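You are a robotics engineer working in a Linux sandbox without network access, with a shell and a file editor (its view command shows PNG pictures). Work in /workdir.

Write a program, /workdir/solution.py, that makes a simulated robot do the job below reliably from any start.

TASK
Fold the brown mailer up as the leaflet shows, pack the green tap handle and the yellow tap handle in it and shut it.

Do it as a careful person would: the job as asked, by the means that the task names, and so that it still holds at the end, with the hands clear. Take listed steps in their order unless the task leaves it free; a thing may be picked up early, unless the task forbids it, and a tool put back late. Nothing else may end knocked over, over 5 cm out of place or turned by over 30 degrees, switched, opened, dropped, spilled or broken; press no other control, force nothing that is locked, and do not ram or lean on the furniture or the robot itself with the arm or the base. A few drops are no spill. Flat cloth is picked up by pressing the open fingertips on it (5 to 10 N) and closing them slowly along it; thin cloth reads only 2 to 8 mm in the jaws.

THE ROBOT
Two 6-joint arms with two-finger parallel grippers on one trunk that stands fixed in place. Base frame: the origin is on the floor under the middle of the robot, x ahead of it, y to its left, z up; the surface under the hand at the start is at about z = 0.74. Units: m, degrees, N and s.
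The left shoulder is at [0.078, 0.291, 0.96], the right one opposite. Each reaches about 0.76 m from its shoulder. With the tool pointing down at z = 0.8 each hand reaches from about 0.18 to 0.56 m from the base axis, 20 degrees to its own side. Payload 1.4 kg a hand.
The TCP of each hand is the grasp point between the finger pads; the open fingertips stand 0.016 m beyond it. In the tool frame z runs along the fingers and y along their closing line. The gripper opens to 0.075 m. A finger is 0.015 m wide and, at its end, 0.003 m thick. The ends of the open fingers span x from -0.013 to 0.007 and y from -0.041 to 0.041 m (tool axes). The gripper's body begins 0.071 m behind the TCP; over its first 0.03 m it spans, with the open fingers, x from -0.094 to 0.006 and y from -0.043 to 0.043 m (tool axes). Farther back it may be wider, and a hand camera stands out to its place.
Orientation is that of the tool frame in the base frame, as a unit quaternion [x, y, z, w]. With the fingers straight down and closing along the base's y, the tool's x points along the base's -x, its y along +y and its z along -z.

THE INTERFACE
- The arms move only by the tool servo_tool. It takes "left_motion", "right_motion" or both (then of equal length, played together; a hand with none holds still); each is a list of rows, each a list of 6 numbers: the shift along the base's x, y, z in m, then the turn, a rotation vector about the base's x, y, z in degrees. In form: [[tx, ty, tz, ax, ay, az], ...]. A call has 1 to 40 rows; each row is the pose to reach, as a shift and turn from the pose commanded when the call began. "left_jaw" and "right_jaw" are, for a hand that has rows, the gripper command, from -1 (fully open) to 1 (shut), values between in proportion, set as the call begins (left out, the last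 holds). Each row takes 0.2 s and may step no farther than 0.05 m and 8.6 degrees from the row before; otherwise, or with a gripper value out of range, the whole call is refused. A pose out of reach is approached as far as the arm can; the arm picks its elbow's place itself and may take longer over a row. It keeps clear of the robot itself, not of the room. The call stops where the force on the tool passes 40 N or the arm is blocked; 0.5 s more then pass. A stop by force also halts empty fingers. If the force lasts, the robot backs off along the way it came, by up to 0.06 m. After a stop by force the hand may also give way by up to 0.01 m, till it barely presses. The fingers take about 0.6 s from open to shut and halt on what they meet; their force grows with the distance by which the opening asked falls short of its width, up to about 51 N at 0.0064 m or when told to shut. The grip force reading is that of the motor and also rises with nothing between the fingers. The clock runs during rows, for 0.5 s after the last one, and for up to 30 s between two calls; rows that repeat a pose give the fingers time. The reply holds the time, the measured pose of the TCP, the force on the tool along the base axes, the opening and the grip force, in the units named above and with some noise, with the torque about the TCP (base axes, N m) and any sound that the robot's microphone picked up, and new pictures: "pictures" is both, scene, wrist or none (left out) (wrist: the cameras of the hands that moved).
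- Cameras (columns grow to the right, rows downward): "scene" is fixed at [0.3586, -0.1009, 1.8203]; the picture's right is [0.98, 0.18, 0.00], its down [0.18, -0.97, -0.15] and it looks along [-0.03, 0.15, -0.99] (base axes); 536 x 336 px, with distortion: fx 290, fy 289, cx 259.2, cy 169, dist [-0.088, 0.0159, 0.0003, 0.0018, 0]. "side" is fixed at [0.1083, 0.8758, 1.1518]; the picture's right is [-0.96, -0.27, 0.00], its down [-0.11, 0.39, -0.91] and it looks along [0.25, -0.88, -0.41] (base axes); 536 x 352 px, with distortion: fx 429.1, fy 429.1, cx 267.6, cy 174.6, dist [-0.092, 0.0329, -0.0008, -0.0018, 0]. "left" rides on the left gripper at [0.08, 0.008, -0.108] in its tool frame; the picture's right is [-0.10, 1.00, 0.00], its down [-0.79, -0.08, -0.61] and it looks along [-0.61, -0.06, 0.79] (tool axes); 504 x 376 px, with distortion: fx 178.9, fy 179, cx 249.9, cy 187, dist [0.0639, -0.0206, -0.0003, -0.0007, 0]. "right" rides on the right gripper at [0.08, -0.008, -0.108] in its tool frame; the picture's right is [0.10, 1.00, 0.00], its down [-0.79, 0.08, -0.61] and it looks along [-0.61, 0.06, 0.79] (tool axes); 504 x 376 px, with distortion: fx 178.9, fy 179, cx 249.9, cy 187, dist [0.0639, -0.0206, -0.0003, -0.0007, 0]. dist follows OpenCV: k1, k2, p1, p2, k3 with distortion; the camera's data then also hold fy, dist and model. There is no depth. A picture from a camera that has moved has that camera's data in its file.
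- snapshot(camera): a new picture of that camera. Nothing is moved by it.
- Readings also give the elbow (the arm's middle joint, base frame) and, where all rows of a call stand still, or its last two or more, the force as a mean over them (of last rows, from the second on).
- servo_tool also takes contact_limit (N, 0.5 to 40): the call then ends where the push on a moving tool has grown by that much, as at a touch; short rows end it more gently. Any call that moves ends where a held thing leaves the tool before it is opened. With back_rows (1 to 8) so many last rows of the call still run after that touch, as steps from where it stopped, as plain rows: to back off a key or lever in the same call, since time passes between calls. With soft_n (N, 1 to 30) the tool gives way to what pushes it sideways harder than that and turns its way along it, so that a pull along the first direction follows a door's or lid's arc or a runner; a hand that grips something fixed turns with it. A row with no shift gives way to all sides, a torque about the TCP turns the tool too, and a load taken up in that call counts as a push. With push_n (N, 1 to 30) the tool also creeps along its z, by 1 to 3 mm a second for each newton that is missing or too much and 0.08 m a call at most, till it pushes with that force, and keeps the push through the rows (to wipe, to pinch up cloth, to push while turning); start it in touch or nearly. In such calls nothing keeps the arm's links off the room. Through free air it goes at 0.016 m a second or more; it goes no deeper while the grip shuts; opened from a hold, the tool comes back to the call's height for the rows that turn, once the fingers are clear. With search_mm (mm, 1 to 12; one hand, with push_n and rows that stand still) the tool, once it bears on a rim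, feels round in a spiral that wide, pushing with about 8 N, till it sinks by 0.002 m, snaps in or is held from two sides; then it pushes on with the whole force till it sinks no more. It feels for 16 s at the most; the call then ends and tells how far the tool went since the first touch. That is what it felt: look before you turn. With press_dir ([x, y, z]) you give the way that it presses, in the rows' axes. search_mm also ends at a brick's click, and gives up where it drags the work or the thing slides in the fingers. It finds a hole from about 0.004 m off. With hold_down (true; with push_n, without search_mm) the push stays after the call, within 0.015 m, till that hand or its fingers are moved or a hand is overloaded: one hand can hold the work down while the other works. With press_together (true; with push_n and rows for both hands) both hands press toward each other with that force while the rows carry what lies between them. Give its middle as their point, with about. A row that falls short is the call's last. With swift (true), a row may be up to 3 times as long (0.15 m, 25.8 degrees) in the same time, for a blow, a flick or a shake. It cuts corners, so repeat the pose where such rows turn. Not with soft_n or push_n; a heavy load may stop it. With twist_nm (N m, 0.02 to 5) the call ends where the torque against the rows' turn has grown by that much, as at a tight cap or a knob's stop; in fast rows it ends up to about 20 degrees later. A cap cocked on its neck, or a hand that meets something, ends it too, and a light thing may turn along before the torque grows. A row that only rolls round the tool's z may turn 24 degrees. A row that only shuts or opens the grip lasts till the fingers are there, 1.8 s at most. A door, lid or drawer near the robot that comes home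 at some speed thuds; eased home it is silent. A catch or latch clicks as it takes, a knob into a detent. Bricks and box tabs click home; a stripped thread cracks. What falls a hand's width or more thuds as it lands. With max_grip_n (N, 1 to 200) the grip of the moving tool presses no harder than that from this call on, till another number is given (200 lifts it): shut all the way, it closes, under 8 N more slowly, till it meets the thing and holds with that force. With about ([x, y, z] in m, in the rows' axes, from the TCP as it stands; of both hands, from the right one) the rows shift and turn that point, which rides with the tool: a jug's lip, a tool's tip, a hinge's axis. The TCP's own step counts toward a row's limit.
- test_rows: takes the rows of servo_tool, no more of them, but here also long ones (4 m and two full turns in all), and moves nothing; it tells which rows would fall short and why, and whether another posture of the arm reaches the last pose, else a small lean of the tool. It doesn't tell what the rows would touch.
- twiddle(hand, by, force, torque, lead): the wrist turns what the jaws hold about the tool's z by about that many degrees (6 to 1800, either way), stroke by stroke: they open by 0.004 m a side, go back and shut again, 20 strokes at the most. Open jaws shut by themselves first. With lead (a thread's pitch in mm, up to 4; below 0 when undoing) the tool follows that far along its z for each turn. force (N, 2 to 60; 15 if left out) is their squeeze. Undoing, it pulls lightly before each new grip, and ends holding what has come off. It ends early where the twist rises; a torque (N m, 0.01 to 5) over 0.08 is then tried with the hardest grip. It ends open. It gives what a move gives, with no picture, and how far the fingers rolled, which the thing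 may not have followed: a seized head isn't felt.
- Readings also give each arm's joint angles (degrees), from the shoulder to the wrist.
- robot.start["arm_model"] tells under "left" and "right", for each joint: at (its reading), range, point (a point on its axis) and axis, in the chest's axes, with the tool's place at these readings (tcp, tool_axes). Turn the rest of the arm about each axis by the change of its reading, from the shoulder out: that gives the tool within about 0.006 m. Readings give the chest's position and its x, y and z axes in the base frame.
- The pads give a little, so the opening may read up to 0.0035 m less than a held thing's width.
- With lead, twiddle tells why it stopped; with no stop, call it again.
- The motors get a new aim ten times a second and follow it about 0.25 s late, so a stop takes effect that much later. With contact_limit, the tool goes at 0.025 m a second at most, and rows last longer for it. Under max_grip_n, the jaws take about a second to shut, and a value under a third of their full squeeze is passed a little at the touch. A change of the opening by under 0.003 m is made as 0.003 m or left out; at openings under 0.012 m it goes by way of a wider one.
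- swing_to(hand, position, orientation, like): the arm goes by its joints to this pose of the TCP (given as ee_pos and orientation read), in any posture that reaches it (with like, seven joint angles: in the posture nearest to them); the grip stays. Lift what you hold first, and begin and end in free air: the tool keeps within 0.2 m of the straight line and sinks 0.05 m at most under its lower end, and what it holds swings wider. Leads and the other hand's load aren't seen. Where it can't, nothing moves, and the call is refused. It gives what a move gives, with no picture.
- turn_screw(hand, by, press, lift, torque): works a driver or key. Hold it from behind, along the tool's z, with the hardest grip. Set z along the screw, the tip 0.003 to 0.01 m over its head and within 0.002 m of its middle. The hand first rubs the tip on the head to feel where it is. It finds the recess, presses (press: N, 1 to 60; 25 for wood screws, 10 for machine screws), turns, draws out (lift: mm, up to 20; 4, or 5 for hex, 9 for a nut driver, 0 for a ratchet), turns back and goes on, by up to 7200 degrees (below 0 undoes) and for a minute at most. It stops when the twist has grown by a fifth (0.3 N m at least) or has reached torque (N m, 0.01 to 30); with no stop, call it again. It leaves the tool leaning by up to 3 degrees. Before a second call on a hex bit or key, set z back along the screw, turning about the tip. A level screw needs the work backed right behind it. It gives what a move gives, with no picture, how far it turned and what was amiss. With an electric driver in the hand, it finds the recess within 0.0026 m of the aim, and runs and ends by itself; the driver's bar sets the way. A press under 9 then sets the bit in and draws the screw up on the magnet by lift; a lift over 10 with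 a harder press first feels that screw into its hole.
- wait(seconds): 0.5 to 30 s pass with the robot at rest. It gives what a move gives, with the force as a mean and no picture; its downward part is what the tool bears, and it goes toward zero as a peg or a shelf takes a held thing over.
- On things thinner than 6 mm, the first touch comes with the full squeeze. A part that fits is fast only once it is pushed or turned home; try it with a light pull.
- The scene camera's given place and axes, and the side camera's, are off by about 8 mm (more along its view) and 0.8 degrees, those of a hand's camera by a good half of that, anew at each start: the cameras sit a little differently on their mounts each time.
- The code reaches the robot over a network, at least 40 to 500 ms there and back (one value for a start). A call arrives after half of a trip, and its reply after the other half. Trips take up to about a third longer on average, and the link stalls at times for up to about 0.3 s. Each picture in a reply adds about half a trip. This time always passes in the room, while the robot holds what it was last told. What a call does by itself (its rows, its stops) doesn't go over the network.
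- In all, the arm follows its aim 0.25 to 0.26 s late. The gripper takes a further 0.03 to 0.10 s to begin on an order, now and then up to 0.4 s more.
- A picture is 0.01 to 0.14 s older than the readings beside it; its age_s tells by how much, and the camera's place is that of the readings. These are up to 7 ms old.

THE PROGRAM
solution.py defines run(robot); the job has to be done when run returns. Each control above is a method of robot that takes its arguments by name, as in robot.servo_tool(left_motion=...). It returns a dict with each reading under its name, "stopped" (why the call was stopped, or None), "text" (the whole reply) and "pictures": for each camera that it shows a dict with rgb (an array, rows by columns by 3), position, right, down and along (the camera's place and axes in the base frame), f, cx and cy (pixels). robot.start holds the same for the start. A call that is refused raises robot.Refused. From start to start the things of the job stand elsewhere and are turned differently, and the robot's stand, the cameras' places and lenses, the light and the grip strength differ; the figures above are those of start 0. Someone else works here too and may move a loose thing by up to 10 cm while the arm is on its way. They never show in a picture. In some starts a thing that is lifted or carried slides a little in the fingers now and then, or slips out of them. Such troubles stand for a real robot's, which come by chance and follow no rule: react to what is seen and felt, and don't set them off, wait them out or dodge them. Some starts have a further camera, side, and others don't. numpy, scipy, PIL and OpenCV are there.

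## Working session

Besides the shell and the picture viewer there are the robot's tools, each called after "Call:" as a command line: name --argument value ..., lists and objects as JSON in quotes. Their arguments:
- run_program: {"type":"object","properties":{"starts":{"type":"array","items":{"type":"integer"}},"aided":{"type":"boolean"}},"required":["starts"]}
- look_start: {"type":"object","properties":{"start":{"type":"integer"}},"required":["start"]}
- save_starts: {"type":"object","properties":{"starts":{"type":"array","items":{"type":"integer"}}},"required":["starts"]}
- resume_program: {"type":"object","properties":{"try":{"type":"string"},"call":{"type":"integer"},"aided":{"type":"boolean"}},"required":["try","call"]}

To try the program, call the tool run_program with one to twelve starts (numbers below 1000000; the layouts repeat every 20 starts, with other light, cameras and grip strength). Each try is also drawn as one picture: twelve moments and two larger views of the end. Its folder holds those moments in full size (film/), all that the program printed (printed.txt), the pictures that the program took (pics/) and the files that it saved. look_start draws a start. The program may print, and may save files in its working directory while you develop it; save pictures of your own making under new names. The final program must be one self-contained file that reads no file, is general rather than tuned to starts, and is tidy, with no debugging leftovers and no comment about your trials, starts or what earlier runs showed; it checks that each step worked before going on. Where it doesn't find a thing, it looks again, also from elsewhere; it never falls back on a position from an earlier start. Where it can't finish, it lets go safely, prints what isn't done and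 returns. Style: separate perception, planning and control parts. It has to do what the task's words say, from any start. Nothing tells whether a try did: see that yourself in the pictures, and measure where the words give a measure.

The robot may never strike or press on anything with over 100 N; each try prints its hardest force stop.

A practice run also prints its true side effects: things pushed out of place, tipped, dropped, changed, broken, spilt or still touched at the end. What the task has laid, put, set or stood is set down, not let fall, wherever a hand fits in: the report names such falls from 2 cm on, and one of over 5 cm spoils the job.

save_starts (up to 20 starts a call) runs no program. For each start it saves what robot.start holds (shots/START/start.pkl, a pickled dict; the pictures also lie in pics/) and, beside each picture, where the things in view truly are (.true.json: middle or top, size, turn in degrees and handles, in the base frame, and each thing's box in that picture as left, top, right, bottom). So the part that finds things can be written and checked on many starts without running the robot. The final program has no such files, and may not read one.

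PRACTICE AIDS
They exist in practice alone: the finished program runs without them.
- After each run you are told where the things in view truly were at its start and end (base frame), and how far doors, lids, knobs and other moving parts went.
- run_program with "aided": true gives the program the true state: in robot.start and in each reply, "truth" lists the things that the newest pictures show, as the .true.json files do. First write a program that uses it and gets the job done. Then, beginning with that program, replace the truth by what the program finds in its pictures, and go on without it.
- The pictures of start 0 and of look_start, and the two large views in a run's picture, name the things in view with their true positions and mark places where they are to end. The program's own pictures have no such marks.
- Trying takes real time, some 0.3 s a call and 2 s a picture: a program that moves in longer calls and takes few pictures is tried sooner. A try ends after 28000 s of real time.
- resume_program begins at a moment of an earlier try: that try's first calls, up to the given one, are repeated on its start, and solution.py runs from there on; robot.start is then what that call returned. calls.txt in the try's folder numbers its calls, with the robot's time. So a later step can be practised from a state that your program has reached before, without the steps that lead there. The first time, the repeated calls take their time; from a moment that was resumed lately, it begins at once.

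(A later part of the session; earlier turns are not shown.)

```bash
cd /workdir; ls; ls src dev; wc -l src/* dev/*.py; cat src/10_geometry.py
```

```text
dev
mk.sh
pics
runs
shots
solution.py
src
start0
tab.py
v
dev:
a1.py
a2.py
a3.py
a4.py
a5.py
a6.py
a7.py
a8.py
base.py
cal4.pkl
cal_0.3145_0.1058_178.900.pkl
cal_0.3406_0.2032_178.900.pkl
d1.py
d2.py
d3.py
d4.py
design.py
dry.py
e1.py
e10.py
e11.py
e12.py
e13.py
e14.py
e15.py
e16.py
e17.py
e18.py
e19.py
e2.py
e20.py
e3.py
e4.py
e5.py
e6.py
e7.py
e8.py
e9.py
fit0.py
grid.py
kin0.py
l.py
lab.py
lib.py
lib0.py
rect.py
sheet.py
top.py

src:
10_geometry.py
20_kinematics.py
30_perception.py
35_calibration.py
40_planning.py
50_control.py
   155 src/10_geometry.py
   129 src/20_kinematics.py
   177 src/30_perception.py
    27 src/35_calibration.py
    79 src/40_planning.py
   186 src/50_control.py
    18 dev/a1.py
    31 dev/a2.py
    19 dev/a3.py
    14 dev/a4.py
    29 dev/a5.py
    10 dev/a6.py
    17 dev/a7.py
    20 dev/a8.py
     3 dev/base.py
    19 dev/d1.py
    19 dev/d2.py
    13 dev/d3.py
     9 dev/d4.py
    58 dev/design.py
    43 dev/dry.py
    15 dev/e1.py
    34 dev/e10.py
    24 dev/e11.py
    32 dev/e12.py
    34 dev/e13.py
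    23 dev/e14.py
    33 dev/e15.py
    35 dev/e16.py
    27 dev/e17.py
     8 dev/e18.py
    10 dev/e19.py
    25 dev/e2.py
     3 dev/e20.py
    10 dev/e3.py
    29 dev/e4.py
    13 dev/e5.py
    38 dev/e6.py
    27 dev/e7.py
    13 dev/e8.py
    38 dev/e9.py
    41 dev/fit0.py
    24 dev/grid.py
    25 dev/kin0.py
    14 dev/l.py
   128 dev/lab.py
    64 dev/lib.py
    62 dev/lib0.py
    55 dev/rect.py
    18 dev/sheet.py
    11 dev/top.py
  1988 total
from functools import lru_cache

import cv2
import numpy as np
from scipy.ndimage import gaussian_filter1d, map_coordinates
from scipy.optimize import least_squares
from scipy.spatial import cKDTree


class Trouble(Exception):
    """A step cannot be done or did not work."""


# ======================================================================================
# Geometry: lengths in mm, angles in degrees, poses as 4 x 4 matrices
# ======================================================================================

HANDS = ("left", "right")
SIDE = {"left": 1, "right": -1}
OTHER = {"left": "right", "right": "left"}
TABLE_Z = 740.0


def sin(angle):
    return np.sin(np.radians(angle))


def cos(angle):
    return np.cos(np.radians(angle))


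def wrap(angle):
    return (angle + 180.0) % 360.0 - 180.0


def unit(v):
    v = np.asarray(v, float)
    return v / (np.linalg.norm(v, axis=-1, keepdims=True) + 1e-12)


def rotation(vector):
    """Rotation matrix of a rotation vector."""
    return cv2.Rodrigues(np.radians(np.asarray(vector, float)))[0]


def rotation_vector(matrix):
    m = matrix[:3, :3]
    v = np.array([m[2, 1] - m[1, 2], m[0, 2] - m[2, 0], m[1, 0] - m[0, 1]]) / 2
    s, c = np.linalg.norm(v), (np.trace(m) - 1) / 2
    if c < -0.99:
        return np.degrees(cv2.Rodrigues(np.ascontiguousarray(m))[0].ravel())
    return np.degrees(v * (np.arctan2(s, c) / s if s > 1e-9 else 1.0))


def pose(matrix=None, position=(0, 0, 0)):
    t = np.eye(4)
    if matrix is not None:
        t[:3, :3] = matrix
    t[:3, 3] = position
    return t


def planar(x, y, yaw, z=TABLE_Z):
    return pose(rotation([0, 0, yaw]), (x, y, z))


def yaw_of(t):
    return np.degrees(np.arctan2(t[1, 0], t[0, 0]))


def turn_about(point, vector):
    r = rotation(vector)
    return pose(r, point - r @ point)


def inverse(t):
    return pose(t[:3, :3].T, -t[:3, :3].T @ t[:3, 3])


def carry(t, points):
    return np.asarray(points, float) @ t[:3, :3].T + t[:3, 3]


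def axes(z, x):
    """Tool axes with the fingers along z and the flat side of the fingers toward x."""
    z = unit(z)
    x = unit(np.asarray(x, float) - z * np.dot(x, z))
    return np.stack([x, np.cross(z, x), z], axis=1)


# ======================================================================================
# The mailer. Its frame: origin on the table under the middle of the floor panel,
# x toward the lid, y along the long side, z up.
# ======================================================================================

CARD = 3.0
FRONT_X, BACK_X, LID_X, TUCK_X, BLANK_END = -51.5, 51.5, 112.6, 212.2, 266.5
EAR_Y, WING_Y, OUTER_Y, TOP_Y, INNER_Y, RIM_Y = 99.9, 91.9, 103.3, 164.3, 171.1, 230.0
FRONT_EDGE = -113.0
CUT, FOLD = True, False


def mailer_panels():
    """name: (parent, point on the crease, axis of the crease, outline), parents first."""
    def whole(half, closing):
        back = [(x, -y, half[i - 1][2] if i else closing) for i, (x, y, _) in enumerate(half)]
        return half + back[::-1]

    panels = {
        "floor": (None, None, None, whole([(FRONT_X, OUTER_Y, FOLD), (BACK_X, OUTER_Y, FOLD)], FOLD)),
        "front": ("floor", (FRONT_X, 0), (0, 1), whole(
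            [(-102.5, 2, CUT), (-104, 5.5, CUT), (-107.5, 9.3, CUT), (FRONT_EDGE, 11, CUT),
             (FRONT_EDGE, EAR_Y, FOLD), (FRONT_X, EAR_Y, FOLD)], CUT)),
        "back": ("floor", (BACK_X, 0), (0, -1), whole([(BACK_X, EAR_Y, FOLD), (LID_X, EAR_Y, FOLD)], FOLD)),
        "lid": ("back", (LID_X, 0), (0, -1), whole([(LID_X, WING_Y, FOLD), (TUCK_X, WING_Y, FOLD)], FOLD)),
        "tuck": ("lid", (TUCK_X, 0), (0, -1), whole(
            [(TUCK_X, 88.5, CUT), (248, 88.5, CUT), (256, 85, CUT), (263, 78, CUT), (BLANK_END, 68, CUT)], FOLD)),
    }
    sided = {
        "front ear": ("front", EAR_Y, [(-111.5, EAR_Y, CUT), (-111, 123, CUT), (-96, 146, CUT), (-58, 146, CUT),
                                       (-55, 143, CUT), (-55, EAR_Y, FOLD)]),
        "back ear": ("back", EAR_Y, [(55, EAR_Y, CUT), (55, 143, CUT), (58, 146, CUT), (95, 146, CUT),
                                     (109.5, 124, CUT), (110.5, EAR_Y, FOLD)]),
        "wing": ("lid", WING_Y, [(115, WING_Y, CUT), (116, 101, CUT), (120, 112, CUT), (127, 122, CUT),
                                 (137, 131, CUT), (147, 138, CUT), (157, 144, CUT), (187, 144, CUT),
                                 (205.5, WING_Y, FOLD)]),
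        "outer": ("floor", OUTER_Y, [(-52.5, OUTER_Y, CUT), (-52.5, TOP_Y, FOLD), (52.5, TOP_Y, CUT),
                                     (52.5, OUTER_Y, FOLD)]),
        "top": ("outer", TOP_Y, [(-48.5, TOP_Y, CUT), (-48.3, INNER_Y, FOLD), (48.3, INNER_Y, CUT),
                                 (48.5, TOP_Y, FOLD)]),
        "inner": ("top", INNER_Y, [(-48.3, INNER_Y, CUT), (-46, RIM_Y, CUT), (-10, RIM_Y, CUT), (-9, 233.5, CUT),
                                   (9, 233.5, CUT), (10, RIM_Y, CUT), (46, RIM_Y, CUT), (48.3, INNER_Y, FOLD)]),
    }
    for hand, s in SIDE.items():
        for name, (parent, y, outline) in sided.items():
            parent = parent if parent in panels else f"{hand} {parent}"
            panels[f"{hand} {name}"] = (parent, (0, s * y), (s, 0), [(u, s * v, cut) for u, v, cut in outline])
    return panels


PANELS = mailer_panels()


def panel_poses(folds):
    """Where each panel is in the mailer's frame, as a move from its place in the flat blank."""
    poses = {}
    for name, (parent, point, axis, _) in PANELS.items():
        if parent is None:
            poses[name] = np.eye(4)
        else:
            poses[name] = poses[parent] @ turn_about(np.array([*point, CARD / 2]),
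                                                     np.array([*axis, 0.0]) * folds.get(name, 0.0))
    return poses
```

```bash
cd /workdir; cat src/40_planning.py src/50_control.py
```

```text
# ======================================================================================
# Planning
# ======================================================================================

TIP = np.array([0.0, 0.0, TIP_Z])


class Step:
    """A pose of the tool, and the force with which the fingertips are to push there."""

    def __init__(self, tool, push=(0, 0, 0)):
        self.pose = tool
        self.push = np.asarray(push, float)


def placed(matrix, position, point=TIP):
    """The pose of a tool with these axes that has one of its points at a position."""
    return pose(matrix, np.asarray(position, float) - matrix @ point)


def shifted(t, shift):
    return pose(None, shift) @ t


def row_count(a, b, speed, spin, point=TIP):
    shift = np.linalg.norm(carry(b, point) - carry(a, point))
    turn = np.linalg.norm(rotation_vector(b[:3, :3] @ a[:3, :3].T))
    return max(1, int(np.ceil(max(shift / speed, turn / spin) - 1e-6)))


def subdivide(start, path, speed, spin):
    """The path in steps of one row, with the fingertips on straight lines."""
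    steps = []
    for end in path:
        end = end if isinstance(end, Step) else Step(end)
        count = max(row_count(start.pose, end.pose, speed, spin),
                    int(np.ceil(np.linalg.norm(end.push - start.push) / 3 - 1e-6)))
        a, b = carry(start.pose, TIP), carry(end.pose, TIP)
        turn = rotation_vector(end.pose[:3, :3] @ start.pose[:3, :3].T)
        for share in np.arange(1, count + 1) / count:
            steps.append(Step(placed(rotation(turn * share) @ start.pose[:3, :3], a + (b - a) * share),
                              start.push + (end.push - start.push) * share))
        start = end
    return steps


# Hand poses at the mailer are planned for the left hand and mirrored for the right one.
MIRROR = np.diag([1.0, -1.0, 1.0, 1.0])
DOWN = np.diag([-1.0, 1.0, -1.0])
UP = np.array([0.0, 0.0, 1.0])


def leaning(out, back=0.0, spin=0.0):
    """Axes of a tool that points down, is spun (90 puts its camera outboard) and leans outward and to the lid."""
    return rotation([-out, back, 0]) @ rotation([0, 0, -spin]) @ DOWN


def touching(lean, point, direction=-UP, force=0.0, clear=0.0):
    """The step at which shut fingers push on a surface at this point, or stand clear of it."""
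    matrix, direction = leaning(*lean), unit(direction)
    lead = np.abs(direction @ matrix[:, :2]) @ [5.5, 2.3] + clear
    return Step(placed(matrix, point - direction * lead, (1.5, 0, TIP_Z)), direction * force)


def pushing(panel, folds, place, lean, force=0.0, clear=0.0):
    """The step at which shut fingers push on a panel's outer face, at a place of the flat blank."""
    t = panel_poses(folds)[panel]
    return touching(lean, carry(t, [*place, 0]), t[:3, 2], force, clear)


def between(keys, spacing):
    """Rows of numbers, filled in evenly so that the first column changes by no more than the spacing."""
    keys = np.array(keys, float)
    rows = [keys[0]]
    for a, b in zip(keys, keys[1:]):
        rows += list(np.linspace(a, b, int(np.ceil(abs(b[0] - a[0]) / spacing + 1e-6)) + 1)[1:])
    return rows


# ======================================================================================
# Control
# ======================================================================================

FRICTION_LAG = np.array([0.48, 0.5, 0.6, 0.85, 0.85, 0.85])
LAG_PER_TORQUE = np.array([0.1, 0.125, 0.09, 0.25, 1.2, 0.0]) / 1000
UNBORNE_WEIGHT = 0.03
JOINT_STIFFNESS = np.array([70.0, 70.0, 70.0, 20.0, 20.0, 10.0]) * 1000
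ROW_SHIFT, ROW_TURN, MOST_ROWS = 48.0, 8.3, 40


def read_pose(reply, hand):
    x, y, z, w = unit(reply[f"{hand}_orientation"])
    v = np.array([x, y, z])
    matrix = (w * w - v @ v) * np.eye(3) + 2 * np.outer(v, v) + 2 * w * np.cross(np.eye(3), v)
    return pose(matrix, np.array(reply[f"{hand}_ee_pos"]) * 1000)


class Arm:
    """One arm: its readings, its errors as far as they are known, and what it was last told."""

    def __init__(self, name, start):
        self.name = name
        chest = pose(np.array(start["chest axes"]).T, np.array(start["chest position"]) * 1000)
        self.chain = Chain(start["arm_model"][name], chest)
        self.offsets = np.zeros(6)
        self.mount = self.given_mount = inverse(read_pose(start, name)) @ View(name, start["pictures"][name]).given
        self.lags = np.array([FRICTION_LAG, FRICTION_LAG])
        self.read(start)
        self.give_in()

    def read(self, reply):
        coarse = np.array(reply[f"{self.name}_joint angles"])[JOINTS]
        fine = self.chain.solve(read_pose(reply, self.name), coarse)
        self.q = coarse if fine is None or np.abs(fine - coarse).max() > 1 else fine
        self.opening = reply[f"{self.name}_gripper_width"] * 1000
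        self.force = np.array(reply[f"{self.name}_wrist_force"])

    def give_in(self):
        """The robot has taken the measured pose as its command."""
        self.aim, self.goal, self.push = self.q.copy(), self.q.copy(), np.zeros(3)

    @property
    def pose(self):
        return self.chain.forward(self.q + self.offsets)

    @property
    def target(self):
        return self.chain.forward(self.goal + self.offsets)

    @property
    def miss(self):
        """From where the fingertips are to where they are meant to be."""
        return carry(self.target, TIP) - carry(self.pose, TIP)

    def trace(self, steps):
        """Joint readings that put the true tool at each step's pose."""
        goals, q = [], self.goal + self.offsets
        for step in steps:
            q = self.chain.solve(step.pose, q)
            if q is None or self.chain.margin(q - self.offsets) < 1.5:
                raise Trouble(f"the {self.name} arm cannot reach a pose that it needs")
            goals.append(q - self.offsets)
        return np.array(goals)

    def bend(self, q, push):
        """How far the soft joints must be commanded beyond their place to push with this force,
        and by how much more their friction then makes them trail."""
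        torque, weight = self.chain.jacobian(q, TIP)[1][:3].T @ push, self.chain.weight(q)
        return (np.degrees((torque - UNBORNE_WEIGHT * weight) / JOINT_STIFFNESS),
                LAG_PER_TORQUE * np.abs(torque - weight))

    def push_for(self, shift):
        """The force with which the soft joints resist this shift of the fingertips."""
        jacobian = self.chain.jacobian(self.q, TIP)[1][:3]
        return np.linalg.solve(jacobian / JOINT_STIFFNESS @ jacobian.T, shift)

    def lead(self, goals, steps, linger):
        """Commands for the rows: ahead of the goal by the friction's lag while a joint moves."""
        aims, bend = [], self.bend(self.goal, self.push)[0]
        was = self.goal if np.any(self.push) else self.q
        for goal, step in zip(goals, steps):
            before, (bend, lag) = bend, self.bend(goal, step.push)
            way = np.clip((goal - was) / 0.04 + np.clip((bend - before) / 0.1, -1, 1), -1, 1)
            aims.append(goal + bend + way * (lag + np.where(way > 0, *self.lags)))
            was = goal
        aims += [aims[-1]] * linger + [was + bend]
        limits = self.chain.limits
        return np.clip(aims, limits[:, 0] + 0.3, limits[:, 1] - 0.3), way

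    def learn(self, way):
        """After a move through free air, what is left of each joint's error is a lag misjudged."""
        for j in np.flatnonzero(np.abs(way) == 1):
            row = 0 if way[j] > 0 else 1
            self.lags[row, j] += 0.5 * np.clip((self.goal[j] - self.q[j]) * way[j], -0.4, 0.4)


class Rig:
    """Both arms and the cameras."""

    def __init__(self, robot):
        self.robot = robot
        self.reply = robot.start
        self.arms = {hand: Arm(hand, robot.start) for hand in HANDS}

    def call(self, control, **arguments):
        self.reply = getattr(self.robot, control)(**arguments)
        for arm in self.arms.values():
            arm.read(self.reply)
        return self.reply

    def look(self, camera):
        self.shot = self.robot.snapshot(camera=camera)
        view = View(camera, self.shot["pictures"][camera])
        if camera in self.arms:
            arm = self.arms[camera]
            view.joints = arm.chain.solve(view.given @ inverse(arm.given_mount), arm.q)
            view.opening, view.pose = arm.opening, arm.chain.forward(view.joints + arm.offsets) @ arm.mount
        return view

    def move(self, paths, speed=30.0, spin=6.0, jaws=None, linger=1, free=False, **options):
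        """Takes the hands along their paths of steps together; speed and spin are for one row."""
        steps = {hand: subdivide(Step(self.arms[hand].target, self.arms[hand].push), path, speed, spin)
                 for hand, path in paths.items()}
        count = max(map(len, steps.values()))
        aims, goals, ways = {}, {}, {}
        for hand, own in steps.items():
            arm = self.arms[hand]
            goals[hand] = arm.trace(own)
            aims[hand], ways[hand] = arm.lead(goals[hand], own, linger + count - len(own))
        for hand, opening in (jaws or {}).items():
            options[f"{hand}_jaw"] = float(np.clip(1 - 2 * opening / JAW_SPAN, -1, 1))
        self.play(aims, options)
        for hand, own in steps.items():
            arm = self.arms[hand]
            arm.goal, arm.push = goals[hand][-1], own[-1].push
            if free:
                arm.learn(ways[hand])

    def play(self, aims, options):
        rows = [{hand: self.arms[hand].aim for hand in aims}]
        for i in range(len(next(iter(aims.values())))):
            last = rows[-1]
            parts = max(row_count(*map(self.arms[hand].chain.forward, (last[hand], aims[hand][i])),
                                  ROW_SHIFT, ROW_TURN, (0, 0, 0)) for hand in aims)
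            rows += [{hand: last[hand] + (aims[hand][i] - last[hand]) * (k + 1) / parts for hand in aims}
                     for k in range(parts)]
        for first in range(1, len(rows), MOST_ROWS):
            chunk = rows[first:first + MOST_ROWS]
            for hand in aims:
                arm = self.arms[hand]
                origin = arm.chain.forward(arm.aim)
                options[f"{hand}_motion"] = [
                    [*(t[:3, 3] - origin[:3, 3]) / 1000, *rotation_vector(t[:3, :3] @ origin[:3, :3].T)]
                    for t in (arm.chain.forward(row[hand]) for row in chunk)]
                arm.aim = chunk[-1][hand]
            reply = self.call("servo_tool", **options)
            if reply["stopped"] or "out of reach" in reply["text"]:
                print([l for l in reply["text"].split("\n") if "reach" in l])
                for hand in aims:
                    self.arms[hand].give_in()
                raise Trouble(f"a move ended early: {reply['stopped'] or 'out of reach'}")

    def follow(self, hand, path, speed=5.0, most=8.0, rows=2):
        """Takes a hand along a path against a load, pushing harder, up to a limit, wherever it falls behind."""
        arm = self.arms[hand]
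        steps, extra = subdivide(Step(arm.target, arm.push), path, speed, 6.0), np.zeros(3)
        for first in range(0, len(steps), rows):
            self.move({hand: [Step(step.pose, step.push + extra) for step in steps[first:first + rows]]})
            extra += 0.8 * arm.push_for(arm.miss)
            extra *= min(1.0, most / (np.linalg.norm(extra) + 1e-9))

    def settle(self, *hands, within=0.7):
        """Nudges hands that are in free air until they are where they are meant to be."""
        for _ in range(3):
            off = [hand for hand in hands if np.linalg.norm(self.arms[hand].miss) > within]
            if not off:
                return
            self.move({hand: [Step(self.arms[hand].target)] for hand in off}, linger=2, free=True)

    def grip(self, hand, opening, **options):
        """Opens or shuts the fingers while the arm holds still."""
        self.call("servo_tool", **{f"{hand}_motion": [[0.0] * 6] * 2,
                                   f"{hand}_jaw": float(np.clip(1 - 2 * opening / JAW_SPAN, -1, 1))}, **options)
```

```bash
cd /workdir; cat dev/lab.py; cat dev/e18.py; cat dev/e20.py; cat mk.sh
```

```text
class Lab:
    def __init__(s,robot,resume=None):
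        s.robot=robot
        if resume:
            d=pickle.load(open(resume,'rb'));s.M,s.C=d['M'],d['C'];s.rig=Rig.__new__(Rig);s.rig.robot=robot;s.rig.reply=robot.start;s.rig.arms={}
            for h in HANDS:
                a=Arm.__new__(Arm);a.__dict__=d[h];c=Chain.__new__(Chain);c.__dict__=a.chain;a.chain=c;s.rig.arms[h]=a
        else:
            s.rig=Rig(robot)
            s.M=dev_calibrate(s.rig,robot); s.C=s.M@inverse(true_frame(robot.start))
        s.folds={}
    def world(s,h,st):
        st=st if isinstance(st,Step) else Step(st)
        m=np.eye(4) if h=='left' else MIRROR
        return Step(s.M@m@st.pose@m,(s.M@m)[:3,:3]@st.push)
    def go(s,h,path,jaws=None,**k): s.rig.move({h:[s.world(h,p) for p in path]},jaws=None if jaws is None else {h:jaws},**k)
    def local(s,h,t=None):
        m=np.eye(4) if h=='left' else MIRROR
        return m@inverse(s.M)@(s.rig.arms[h].target if t is None else t)@m
    def see(s,l,cam='side',update=False):
        s.rig.look(cam); r=s.rig.shot
        if l: print(l,'|',angles(r),'|',' '.join(f"{h[0]}{np.round(s.M[:3,:3].T@a.miss).astype(int).tolist()}"+(f"F{np.round(s.M[:3,:3].T@a.push).astype(int).tolist()}" if 0<np.linalg.norm(a.push)<15 else '')+f"/{np.linalg.norm(a.force):.0f}"  for h,a in s.rig.arms.items()))
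        if update and 'brown mailer' in truth(r): s.M=s.C@true_frame(r)
        return truth(r)
    def hold(s,h,lean,u,v,F=18,jaws=0):
        p=np.array([u,v,CARD])
        s.go(h,[touching(lean,p,clear=70),touching(lean,p,clear=9)],jaws=jaws,free=True); s.rig.settle(h)
        s.go(h,[touching(lean,p),touching(lean,p,force=F)],speed=3)
    def unhold(s,h,up=60):
        t=s.local(h); s.go(h,[t,shifted(t,[0,0,up])],speed=15)
    def lift_wing(s,h):
        u,edge,hinge,F=169,144,WING_Y,12; L=edge-hinge; A=s.rig.arms[h]
        def P(v,z,F=(0,0,0),tilt=7,pitch=-18,y=37.5): return Step(placed(Rx(-tilt)@Ry(pitch)@DOWN,[u,v,z],[5,y,16]),F)
        def where(): return carry(s.local(h,A.pose),[5,37.5,16])
        s.go(h,[P(edge+25,50),P(edge+7,12)],free=True,jaws=75); s.rig.settle(h)
        s.go(h,[P(edge+7,-2),P(edge+7,-2,(0,0,-2))],speed=3); z0=where()[2]
        s.go(h,[P(edge-4,z0,(0,-2,-2)),P(edge-3,z0,(0,-F,-3))],speed=3)
        s.go(h,[P(hinge+(L-3)*cos(t),z0+L*sin(t),(0,-F*(1-t/100),0)) for t in range(4,41,4)],speed=2)
        w=where(); s.go(h,[P(w[1]+3,w[2]+2),P(edge+8,w[2]+5)],speed=8); s.see('wing')
    def pinch_wing(s,h):
        u,edge,hinge=169,144,WING_Y
        def P(v,z,tilt=50,back=0): return placed(leaning(tilt,back),[u,v,z],[1.5,15,16])
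        s.go(h,[P(edge+20,25,30,-15),P(edge+15,12)],speed=15,jaws=30,free=True); s.rig.settle(h)
        s.go(h,[P(edge+15,3)],speed=4,free=True); s.rig.settle(h)
        s.go(h,[P(edge-10,3)],speed=4)
        G=placed(leaning(50),[u,hinge+28*cos(40),1.5+28*sin(40)],(1.5,0,16))
        s.go(h,[G],speed=4); s.rig.grip(h,0); print('pinch',s.rig.arms[h].opening)
        return G
    def follow(s,h,path,**k): s.rig.follow(h,[s.world(h,p) for p in path],**k)
    def stageB(L,h,o):
        L.hold(o,(40,0,90),160,15,20,jaws=75)
        L.lift_wing(h); G=L.pinch_wing(h); L.see(None,update=True)
        L.unhold(o); L.hold(o,(35,0,90),-84,10)
        G=L.local(h)
        def front(a): return Step(inverse(panel_poses({'front':a})['front'])@G,np.array([-sin(a),0,cos(a)])*1.5*min(a/15,1))
        L.go(h,[front(a) for a in range(5,71,5)],speed=12); L.see('front70')
        L.go(h,[Step(front(a).pose) for a in range(65,29,-5)],speed=12)
        L.unhold(o)
        L.go(h,[Step(front(a).pose) for a in range(25,-1,-5)],speed=12); L.see(None,update=True)
        L.hold(o,(30,-20,90),-32,-10); L.see(None,update=True); G=L.local(h)
        def back(a): return Step(panel_poses({'back':a})['back']@G,np.array([-sin(a),0,cos(a)])*2.2*min(a/15,1))
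        L.go(h,[back(a) for a in range(5,71,5)],speed=8)
        L.go(h,[Step(back(a).pose) for a in range(65,31,-5)],speed=8); L.rig.grip(h,40)
        t=L.local(h); L.go(h,[t@pose(None,[0,0,-55])],speed=15); L.see('released',update=True)
        def P(b,r,v,out,bk,sp,F,clear=0): return pushing('back',{'back':b},(BACK_X+r,v),(out,bk,sp),F,clear)
        L.go(h,[P(22,178,175,62,-10,10,0,10),P(22,178,72,66,-10,10,0,10)],jaws=0,speed=15)
        L.go(h,[P(*k) for k in between([(22,178,72,66,-10,10,0,10),(40,178,72,66,-10,10,.3,8),(70,178,72,62,0,12,1.4,4),(110,178,74,42,22,32,1.4,0)],5)],speed=12)
        L.go(h,[P(110,r,np.interp(r,[57,178],[84,74]),40,26,33,250/r) for r in (150,120,95,75,57)],speed=8); L.see('slid')
        K=[(110,57,84,40,26,33,4.5),(120,57,84,37,26,35,7),(156,56,84,30,30,35,10)]
        L.follow(h,[P(*k) for k in between(K,4)]); L.see('b146')
        L.go(o,[touching((30,2,90),np.array([-32,-10,CARD]),force=16)],spin=3); L.see('lid bent')
        L.go(o,[touching((30,-12,90),np.array([-32,-10,CARD]),force=16)],spin=3); L.see('lid free')
        L.go(h,[P(*k) for k in between([(146,54,84,34,30,35,5),(125,52,84,56,24,30,2),(100,52,84,72,12,20,0)],4)],speed=6); L.see('r100')
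        t=L.local(h); L.go(h,[shifted(t,[15,10,0]),shifted(t,[25,110,10])],speed=10); L.see('out',update=True)
    def front(L,h,o,top=156):
        L.hold(o,(25,-5,90),24,20); L.see('held',update=True)
        def P(a,r,v,out,bk,sp,F,clear=0): return pushing('front',{'front':a},(FRONT_X-r,v),(out,bk,sp),F,clear)
        a0=P(28,70,62,22,-34,80,0,14)
        L.go(h,[shifted(a0.pose,[0,150,140]),shifted(a0.pose,[0,30,70]),a0],jaws=0,free=True); L.see('before')
        L.follow(h,[P(*k) for k in between([(28,52,62,22,-34,80,0,12),(60,50,62,18,-38,82,3.5,3),(90,50,62,22,-34,82,5,0)],5)]); L.see('f90')
        L.follow(h,[P(*k) for k in between([(90,50,62,22,-34,82,5,0),(top,50,76,35,-20,88,5.5,0)],5)]); L.see('ftop')
        L.go(h,[P(*k) for k in between([(top,50,76,35,-20,88,2,0),(110,50,72,28,-28,85,1,0),(68,50,66,22,-34,82,0,0)],5)],speed=8)
        t=L.local(h); L.go(h,[shifted(t,[0,10,50])],speed=15); L.see('done',update=True)
    def ear(L,h,wall,angle,top=170):
        name='left %s ear'%wall; u=BACK_X+22 if wall=='back' else FRONT_X-22
        K={'back':[(-25,42,5,85,0),(0,42,5,85,.5),(45,45,-5,75,1.6),(90,45,-18,70,1.7),(125,35,-30,80,1.7),(top,28,-28,95,2)],
           'front':[(-25,35,-25,85,0),(0,35,-25,85,.5),(45,42,-15,100,1.6),(90,42,0,100,1.7),(125,38,15,88,1.7),(top,30,22,82,2)]}[wall]
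        def P(e,out,bk,sp,F): return pushing(name,{wall:angle,name:e},(u,EAR_Y+30),(out,bk,sp),F)
        a0=P(*K[0]).pose
        L.go(h,[shifted(a0,[0,70,70]),shifted(a0,[0,30,10]),a0],jaws=0,free=True,speed=20)
        L.follow(h,[P(*k) for k in between(K,8)],speed=6,most=2,rows=3); L.see(wall+' ear top')
        L.go(h,[P(*k[:4],0) for k in between(K[:2:-1]+[(65,*K[3][1:])],8)],speed=8)
        t=L.local(h); L.go(h,[shifted(t,[0,60,60])],speed=15); L.see(wall+' ear done')
    def checkpoint(s,name):
        if hasattr(s.rig,'dry'): return
        s.rig.call('wait',seconds=0.5)
        d={h:{**a.__dict__,'chain':a.chain.__dict__} for h,a in s.rig.arms.items()}
        pickle.dump({'M':s.M,'C':s.C,**d},open(name+'.pkl','wb'))
    def drag(L,o,d):
        t=L.local(o); F=np.array([0,0,-5.]); e=unit(d); L.go(o,[Step(t,F)])
        L.follow(o,[Step(shifted(t,5*e),F+3*e),Step(shifted(t,d),F+3*e)],speed=5,most=2)
    def lift_side(L,h,u=-26):
        R=RIM_Y-OUTER_Y; A=L.rig.arms[h]
        def P(v,z,F=(0,0,0),tilt=7,depth=0): return Step(placed(leaning(tilt,-8),[u,v,z],[5,37.5,16-depth]),F)
        def where(): return carry(L.local(h,A.pose),[5,37.5,16])
        L.go(h,[P(RIM_Y+25,60),P(RIM_Y+8,12)],free=True,jaws=75); L.rig.settle(h)
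        L.go(h,[P(RIM_Y+8,-2),P(RIM_Y+8,-2,(0,0,-2))],speed=3); z0=where()[2]
        L.go(h,[P(RIM_Y-4,z0,(0,-2,-2)),P(RIM_Y-3,z0,(0,-6,-3))],speed=3)
        L.go(h,[P(TOP_Y+63*cos(t),z0+66*sin(t),(0,-7*(1-t/110),0)) for t in range(4,53,4)],speed=2); L.see('side arc')
        w=where(); L.go(h,[P(w[1]+3,w[2]+2),P(RIM_Y+10,w[2]+5)],speed=8); L.see('side rest',update=True)
    def wrap(L,h,u=-8):
        def P(a,phi,rho,lam,w,F):
            t=panel_poses({'left outer':a,'left top':min(phi,90),'left inner':max(phi-90,0)})['left inner']
            return Step(placed(leaning(lam,-12),carry(t,[u,INNER_Y+rho,-1.2]),[1.5,-w/2-1.15,16]),t[:3,2]*F)
        def U(v,z,lam=50): return placed(leaning(lam,-12),[u,v,z],[1.5,2.3,16])
        L.go(h,[U(RIM_Y+20,30,25),U(RIM_Y+12,10)],jaws=0,speed=15,free=True); L.rig.settle(h)
        L.go(h,[U(RIM_Y+10,4),U(RIM_Y-18,4)],speed=4); L.see('under')
        L.go(h,[P(a,np.interp(a,[-5,20],[10,35]),42,np.interp(a,[0,30],[52,62]),0,1) for a in range(0,50,8)],speed=8); L.see('a48')
        L.go(h,[P(a,35,42,62,30,1) for a in (55,62,70)],speed=10,jaws=30)
        L.go(h,[P(a,35,42,56,60,1.2) for a in (76,82,90)],speed=10,jaws=60); L.see('up')
        L.go(h,[P(*k) for k in [(92,42,42,50,60,2),(92,50,42,45,60,2.5)]],speed=6); L.see('phi50')
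        for k in [(91,70,42,32,57,2.5),(90,90,42,18,54,2.5),(90,103,42,10,51,3),(90,116,42,5,48,3),(90,128,42,2,43,3),(90,140,42,0,38,3)]:
            L.go(h,[P(*k)],jaws=k[4],speed=6)
            if k[1] in(90,116,140): L.see('phi%d'%k[1])
        for w in (28,18,10):
            L.go(h,[placed(leaning(0,-12),[u,105-w/2,28],[1.5,0,16])],jaws=w,speed=6); L.see('w%d'%w); print(L.rig.arms[h].opening,[l for l in L.rig.reply.get('text','').split('\n') if 'sound' in l])
        L.rig.grip(h,0); L.see('shut'); print(L.rig.arms[h].opening,[l for l in L.rig.reply.get('text','').split('\n') if 'sound' in l])
        L.rig.grip(h,30); L.see('opened')
def run(robot):
    L=Lab(robot); h,o='right','left'
    L.stageB(h,o); L.drag(o,[75,0,0])
    L.unhold(o); T=L.see('free',update=True)
    L.front(h,o); L.unhold(o); L.hold(o,(35,0,90),0,55); T=L.see('held',update=True); L.checkpoint('walls')
    for w in ('front','back'): L.ear(h,w,84)
    L.checkpoint('ears')
    L.lift_side(h); L.checkpoint('side'); L.wrap(h)
def run(robot):
    L=Lab(robot,'/workdir/runs/041_start3/ears.pkl'); h,o='right','left'
    L.lift_side(h); L.checkpoint('side'); L.wrap(h)
#!/bin/bash
cd /workdir; cat src/[1-5]*.py dev/lib.py "$@" > solution.py; cp runs/*/cal_*.pkl dev/ 2>/dev/null; python3 -c "import ast;ast.parse(open('solution.py').read())"
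```

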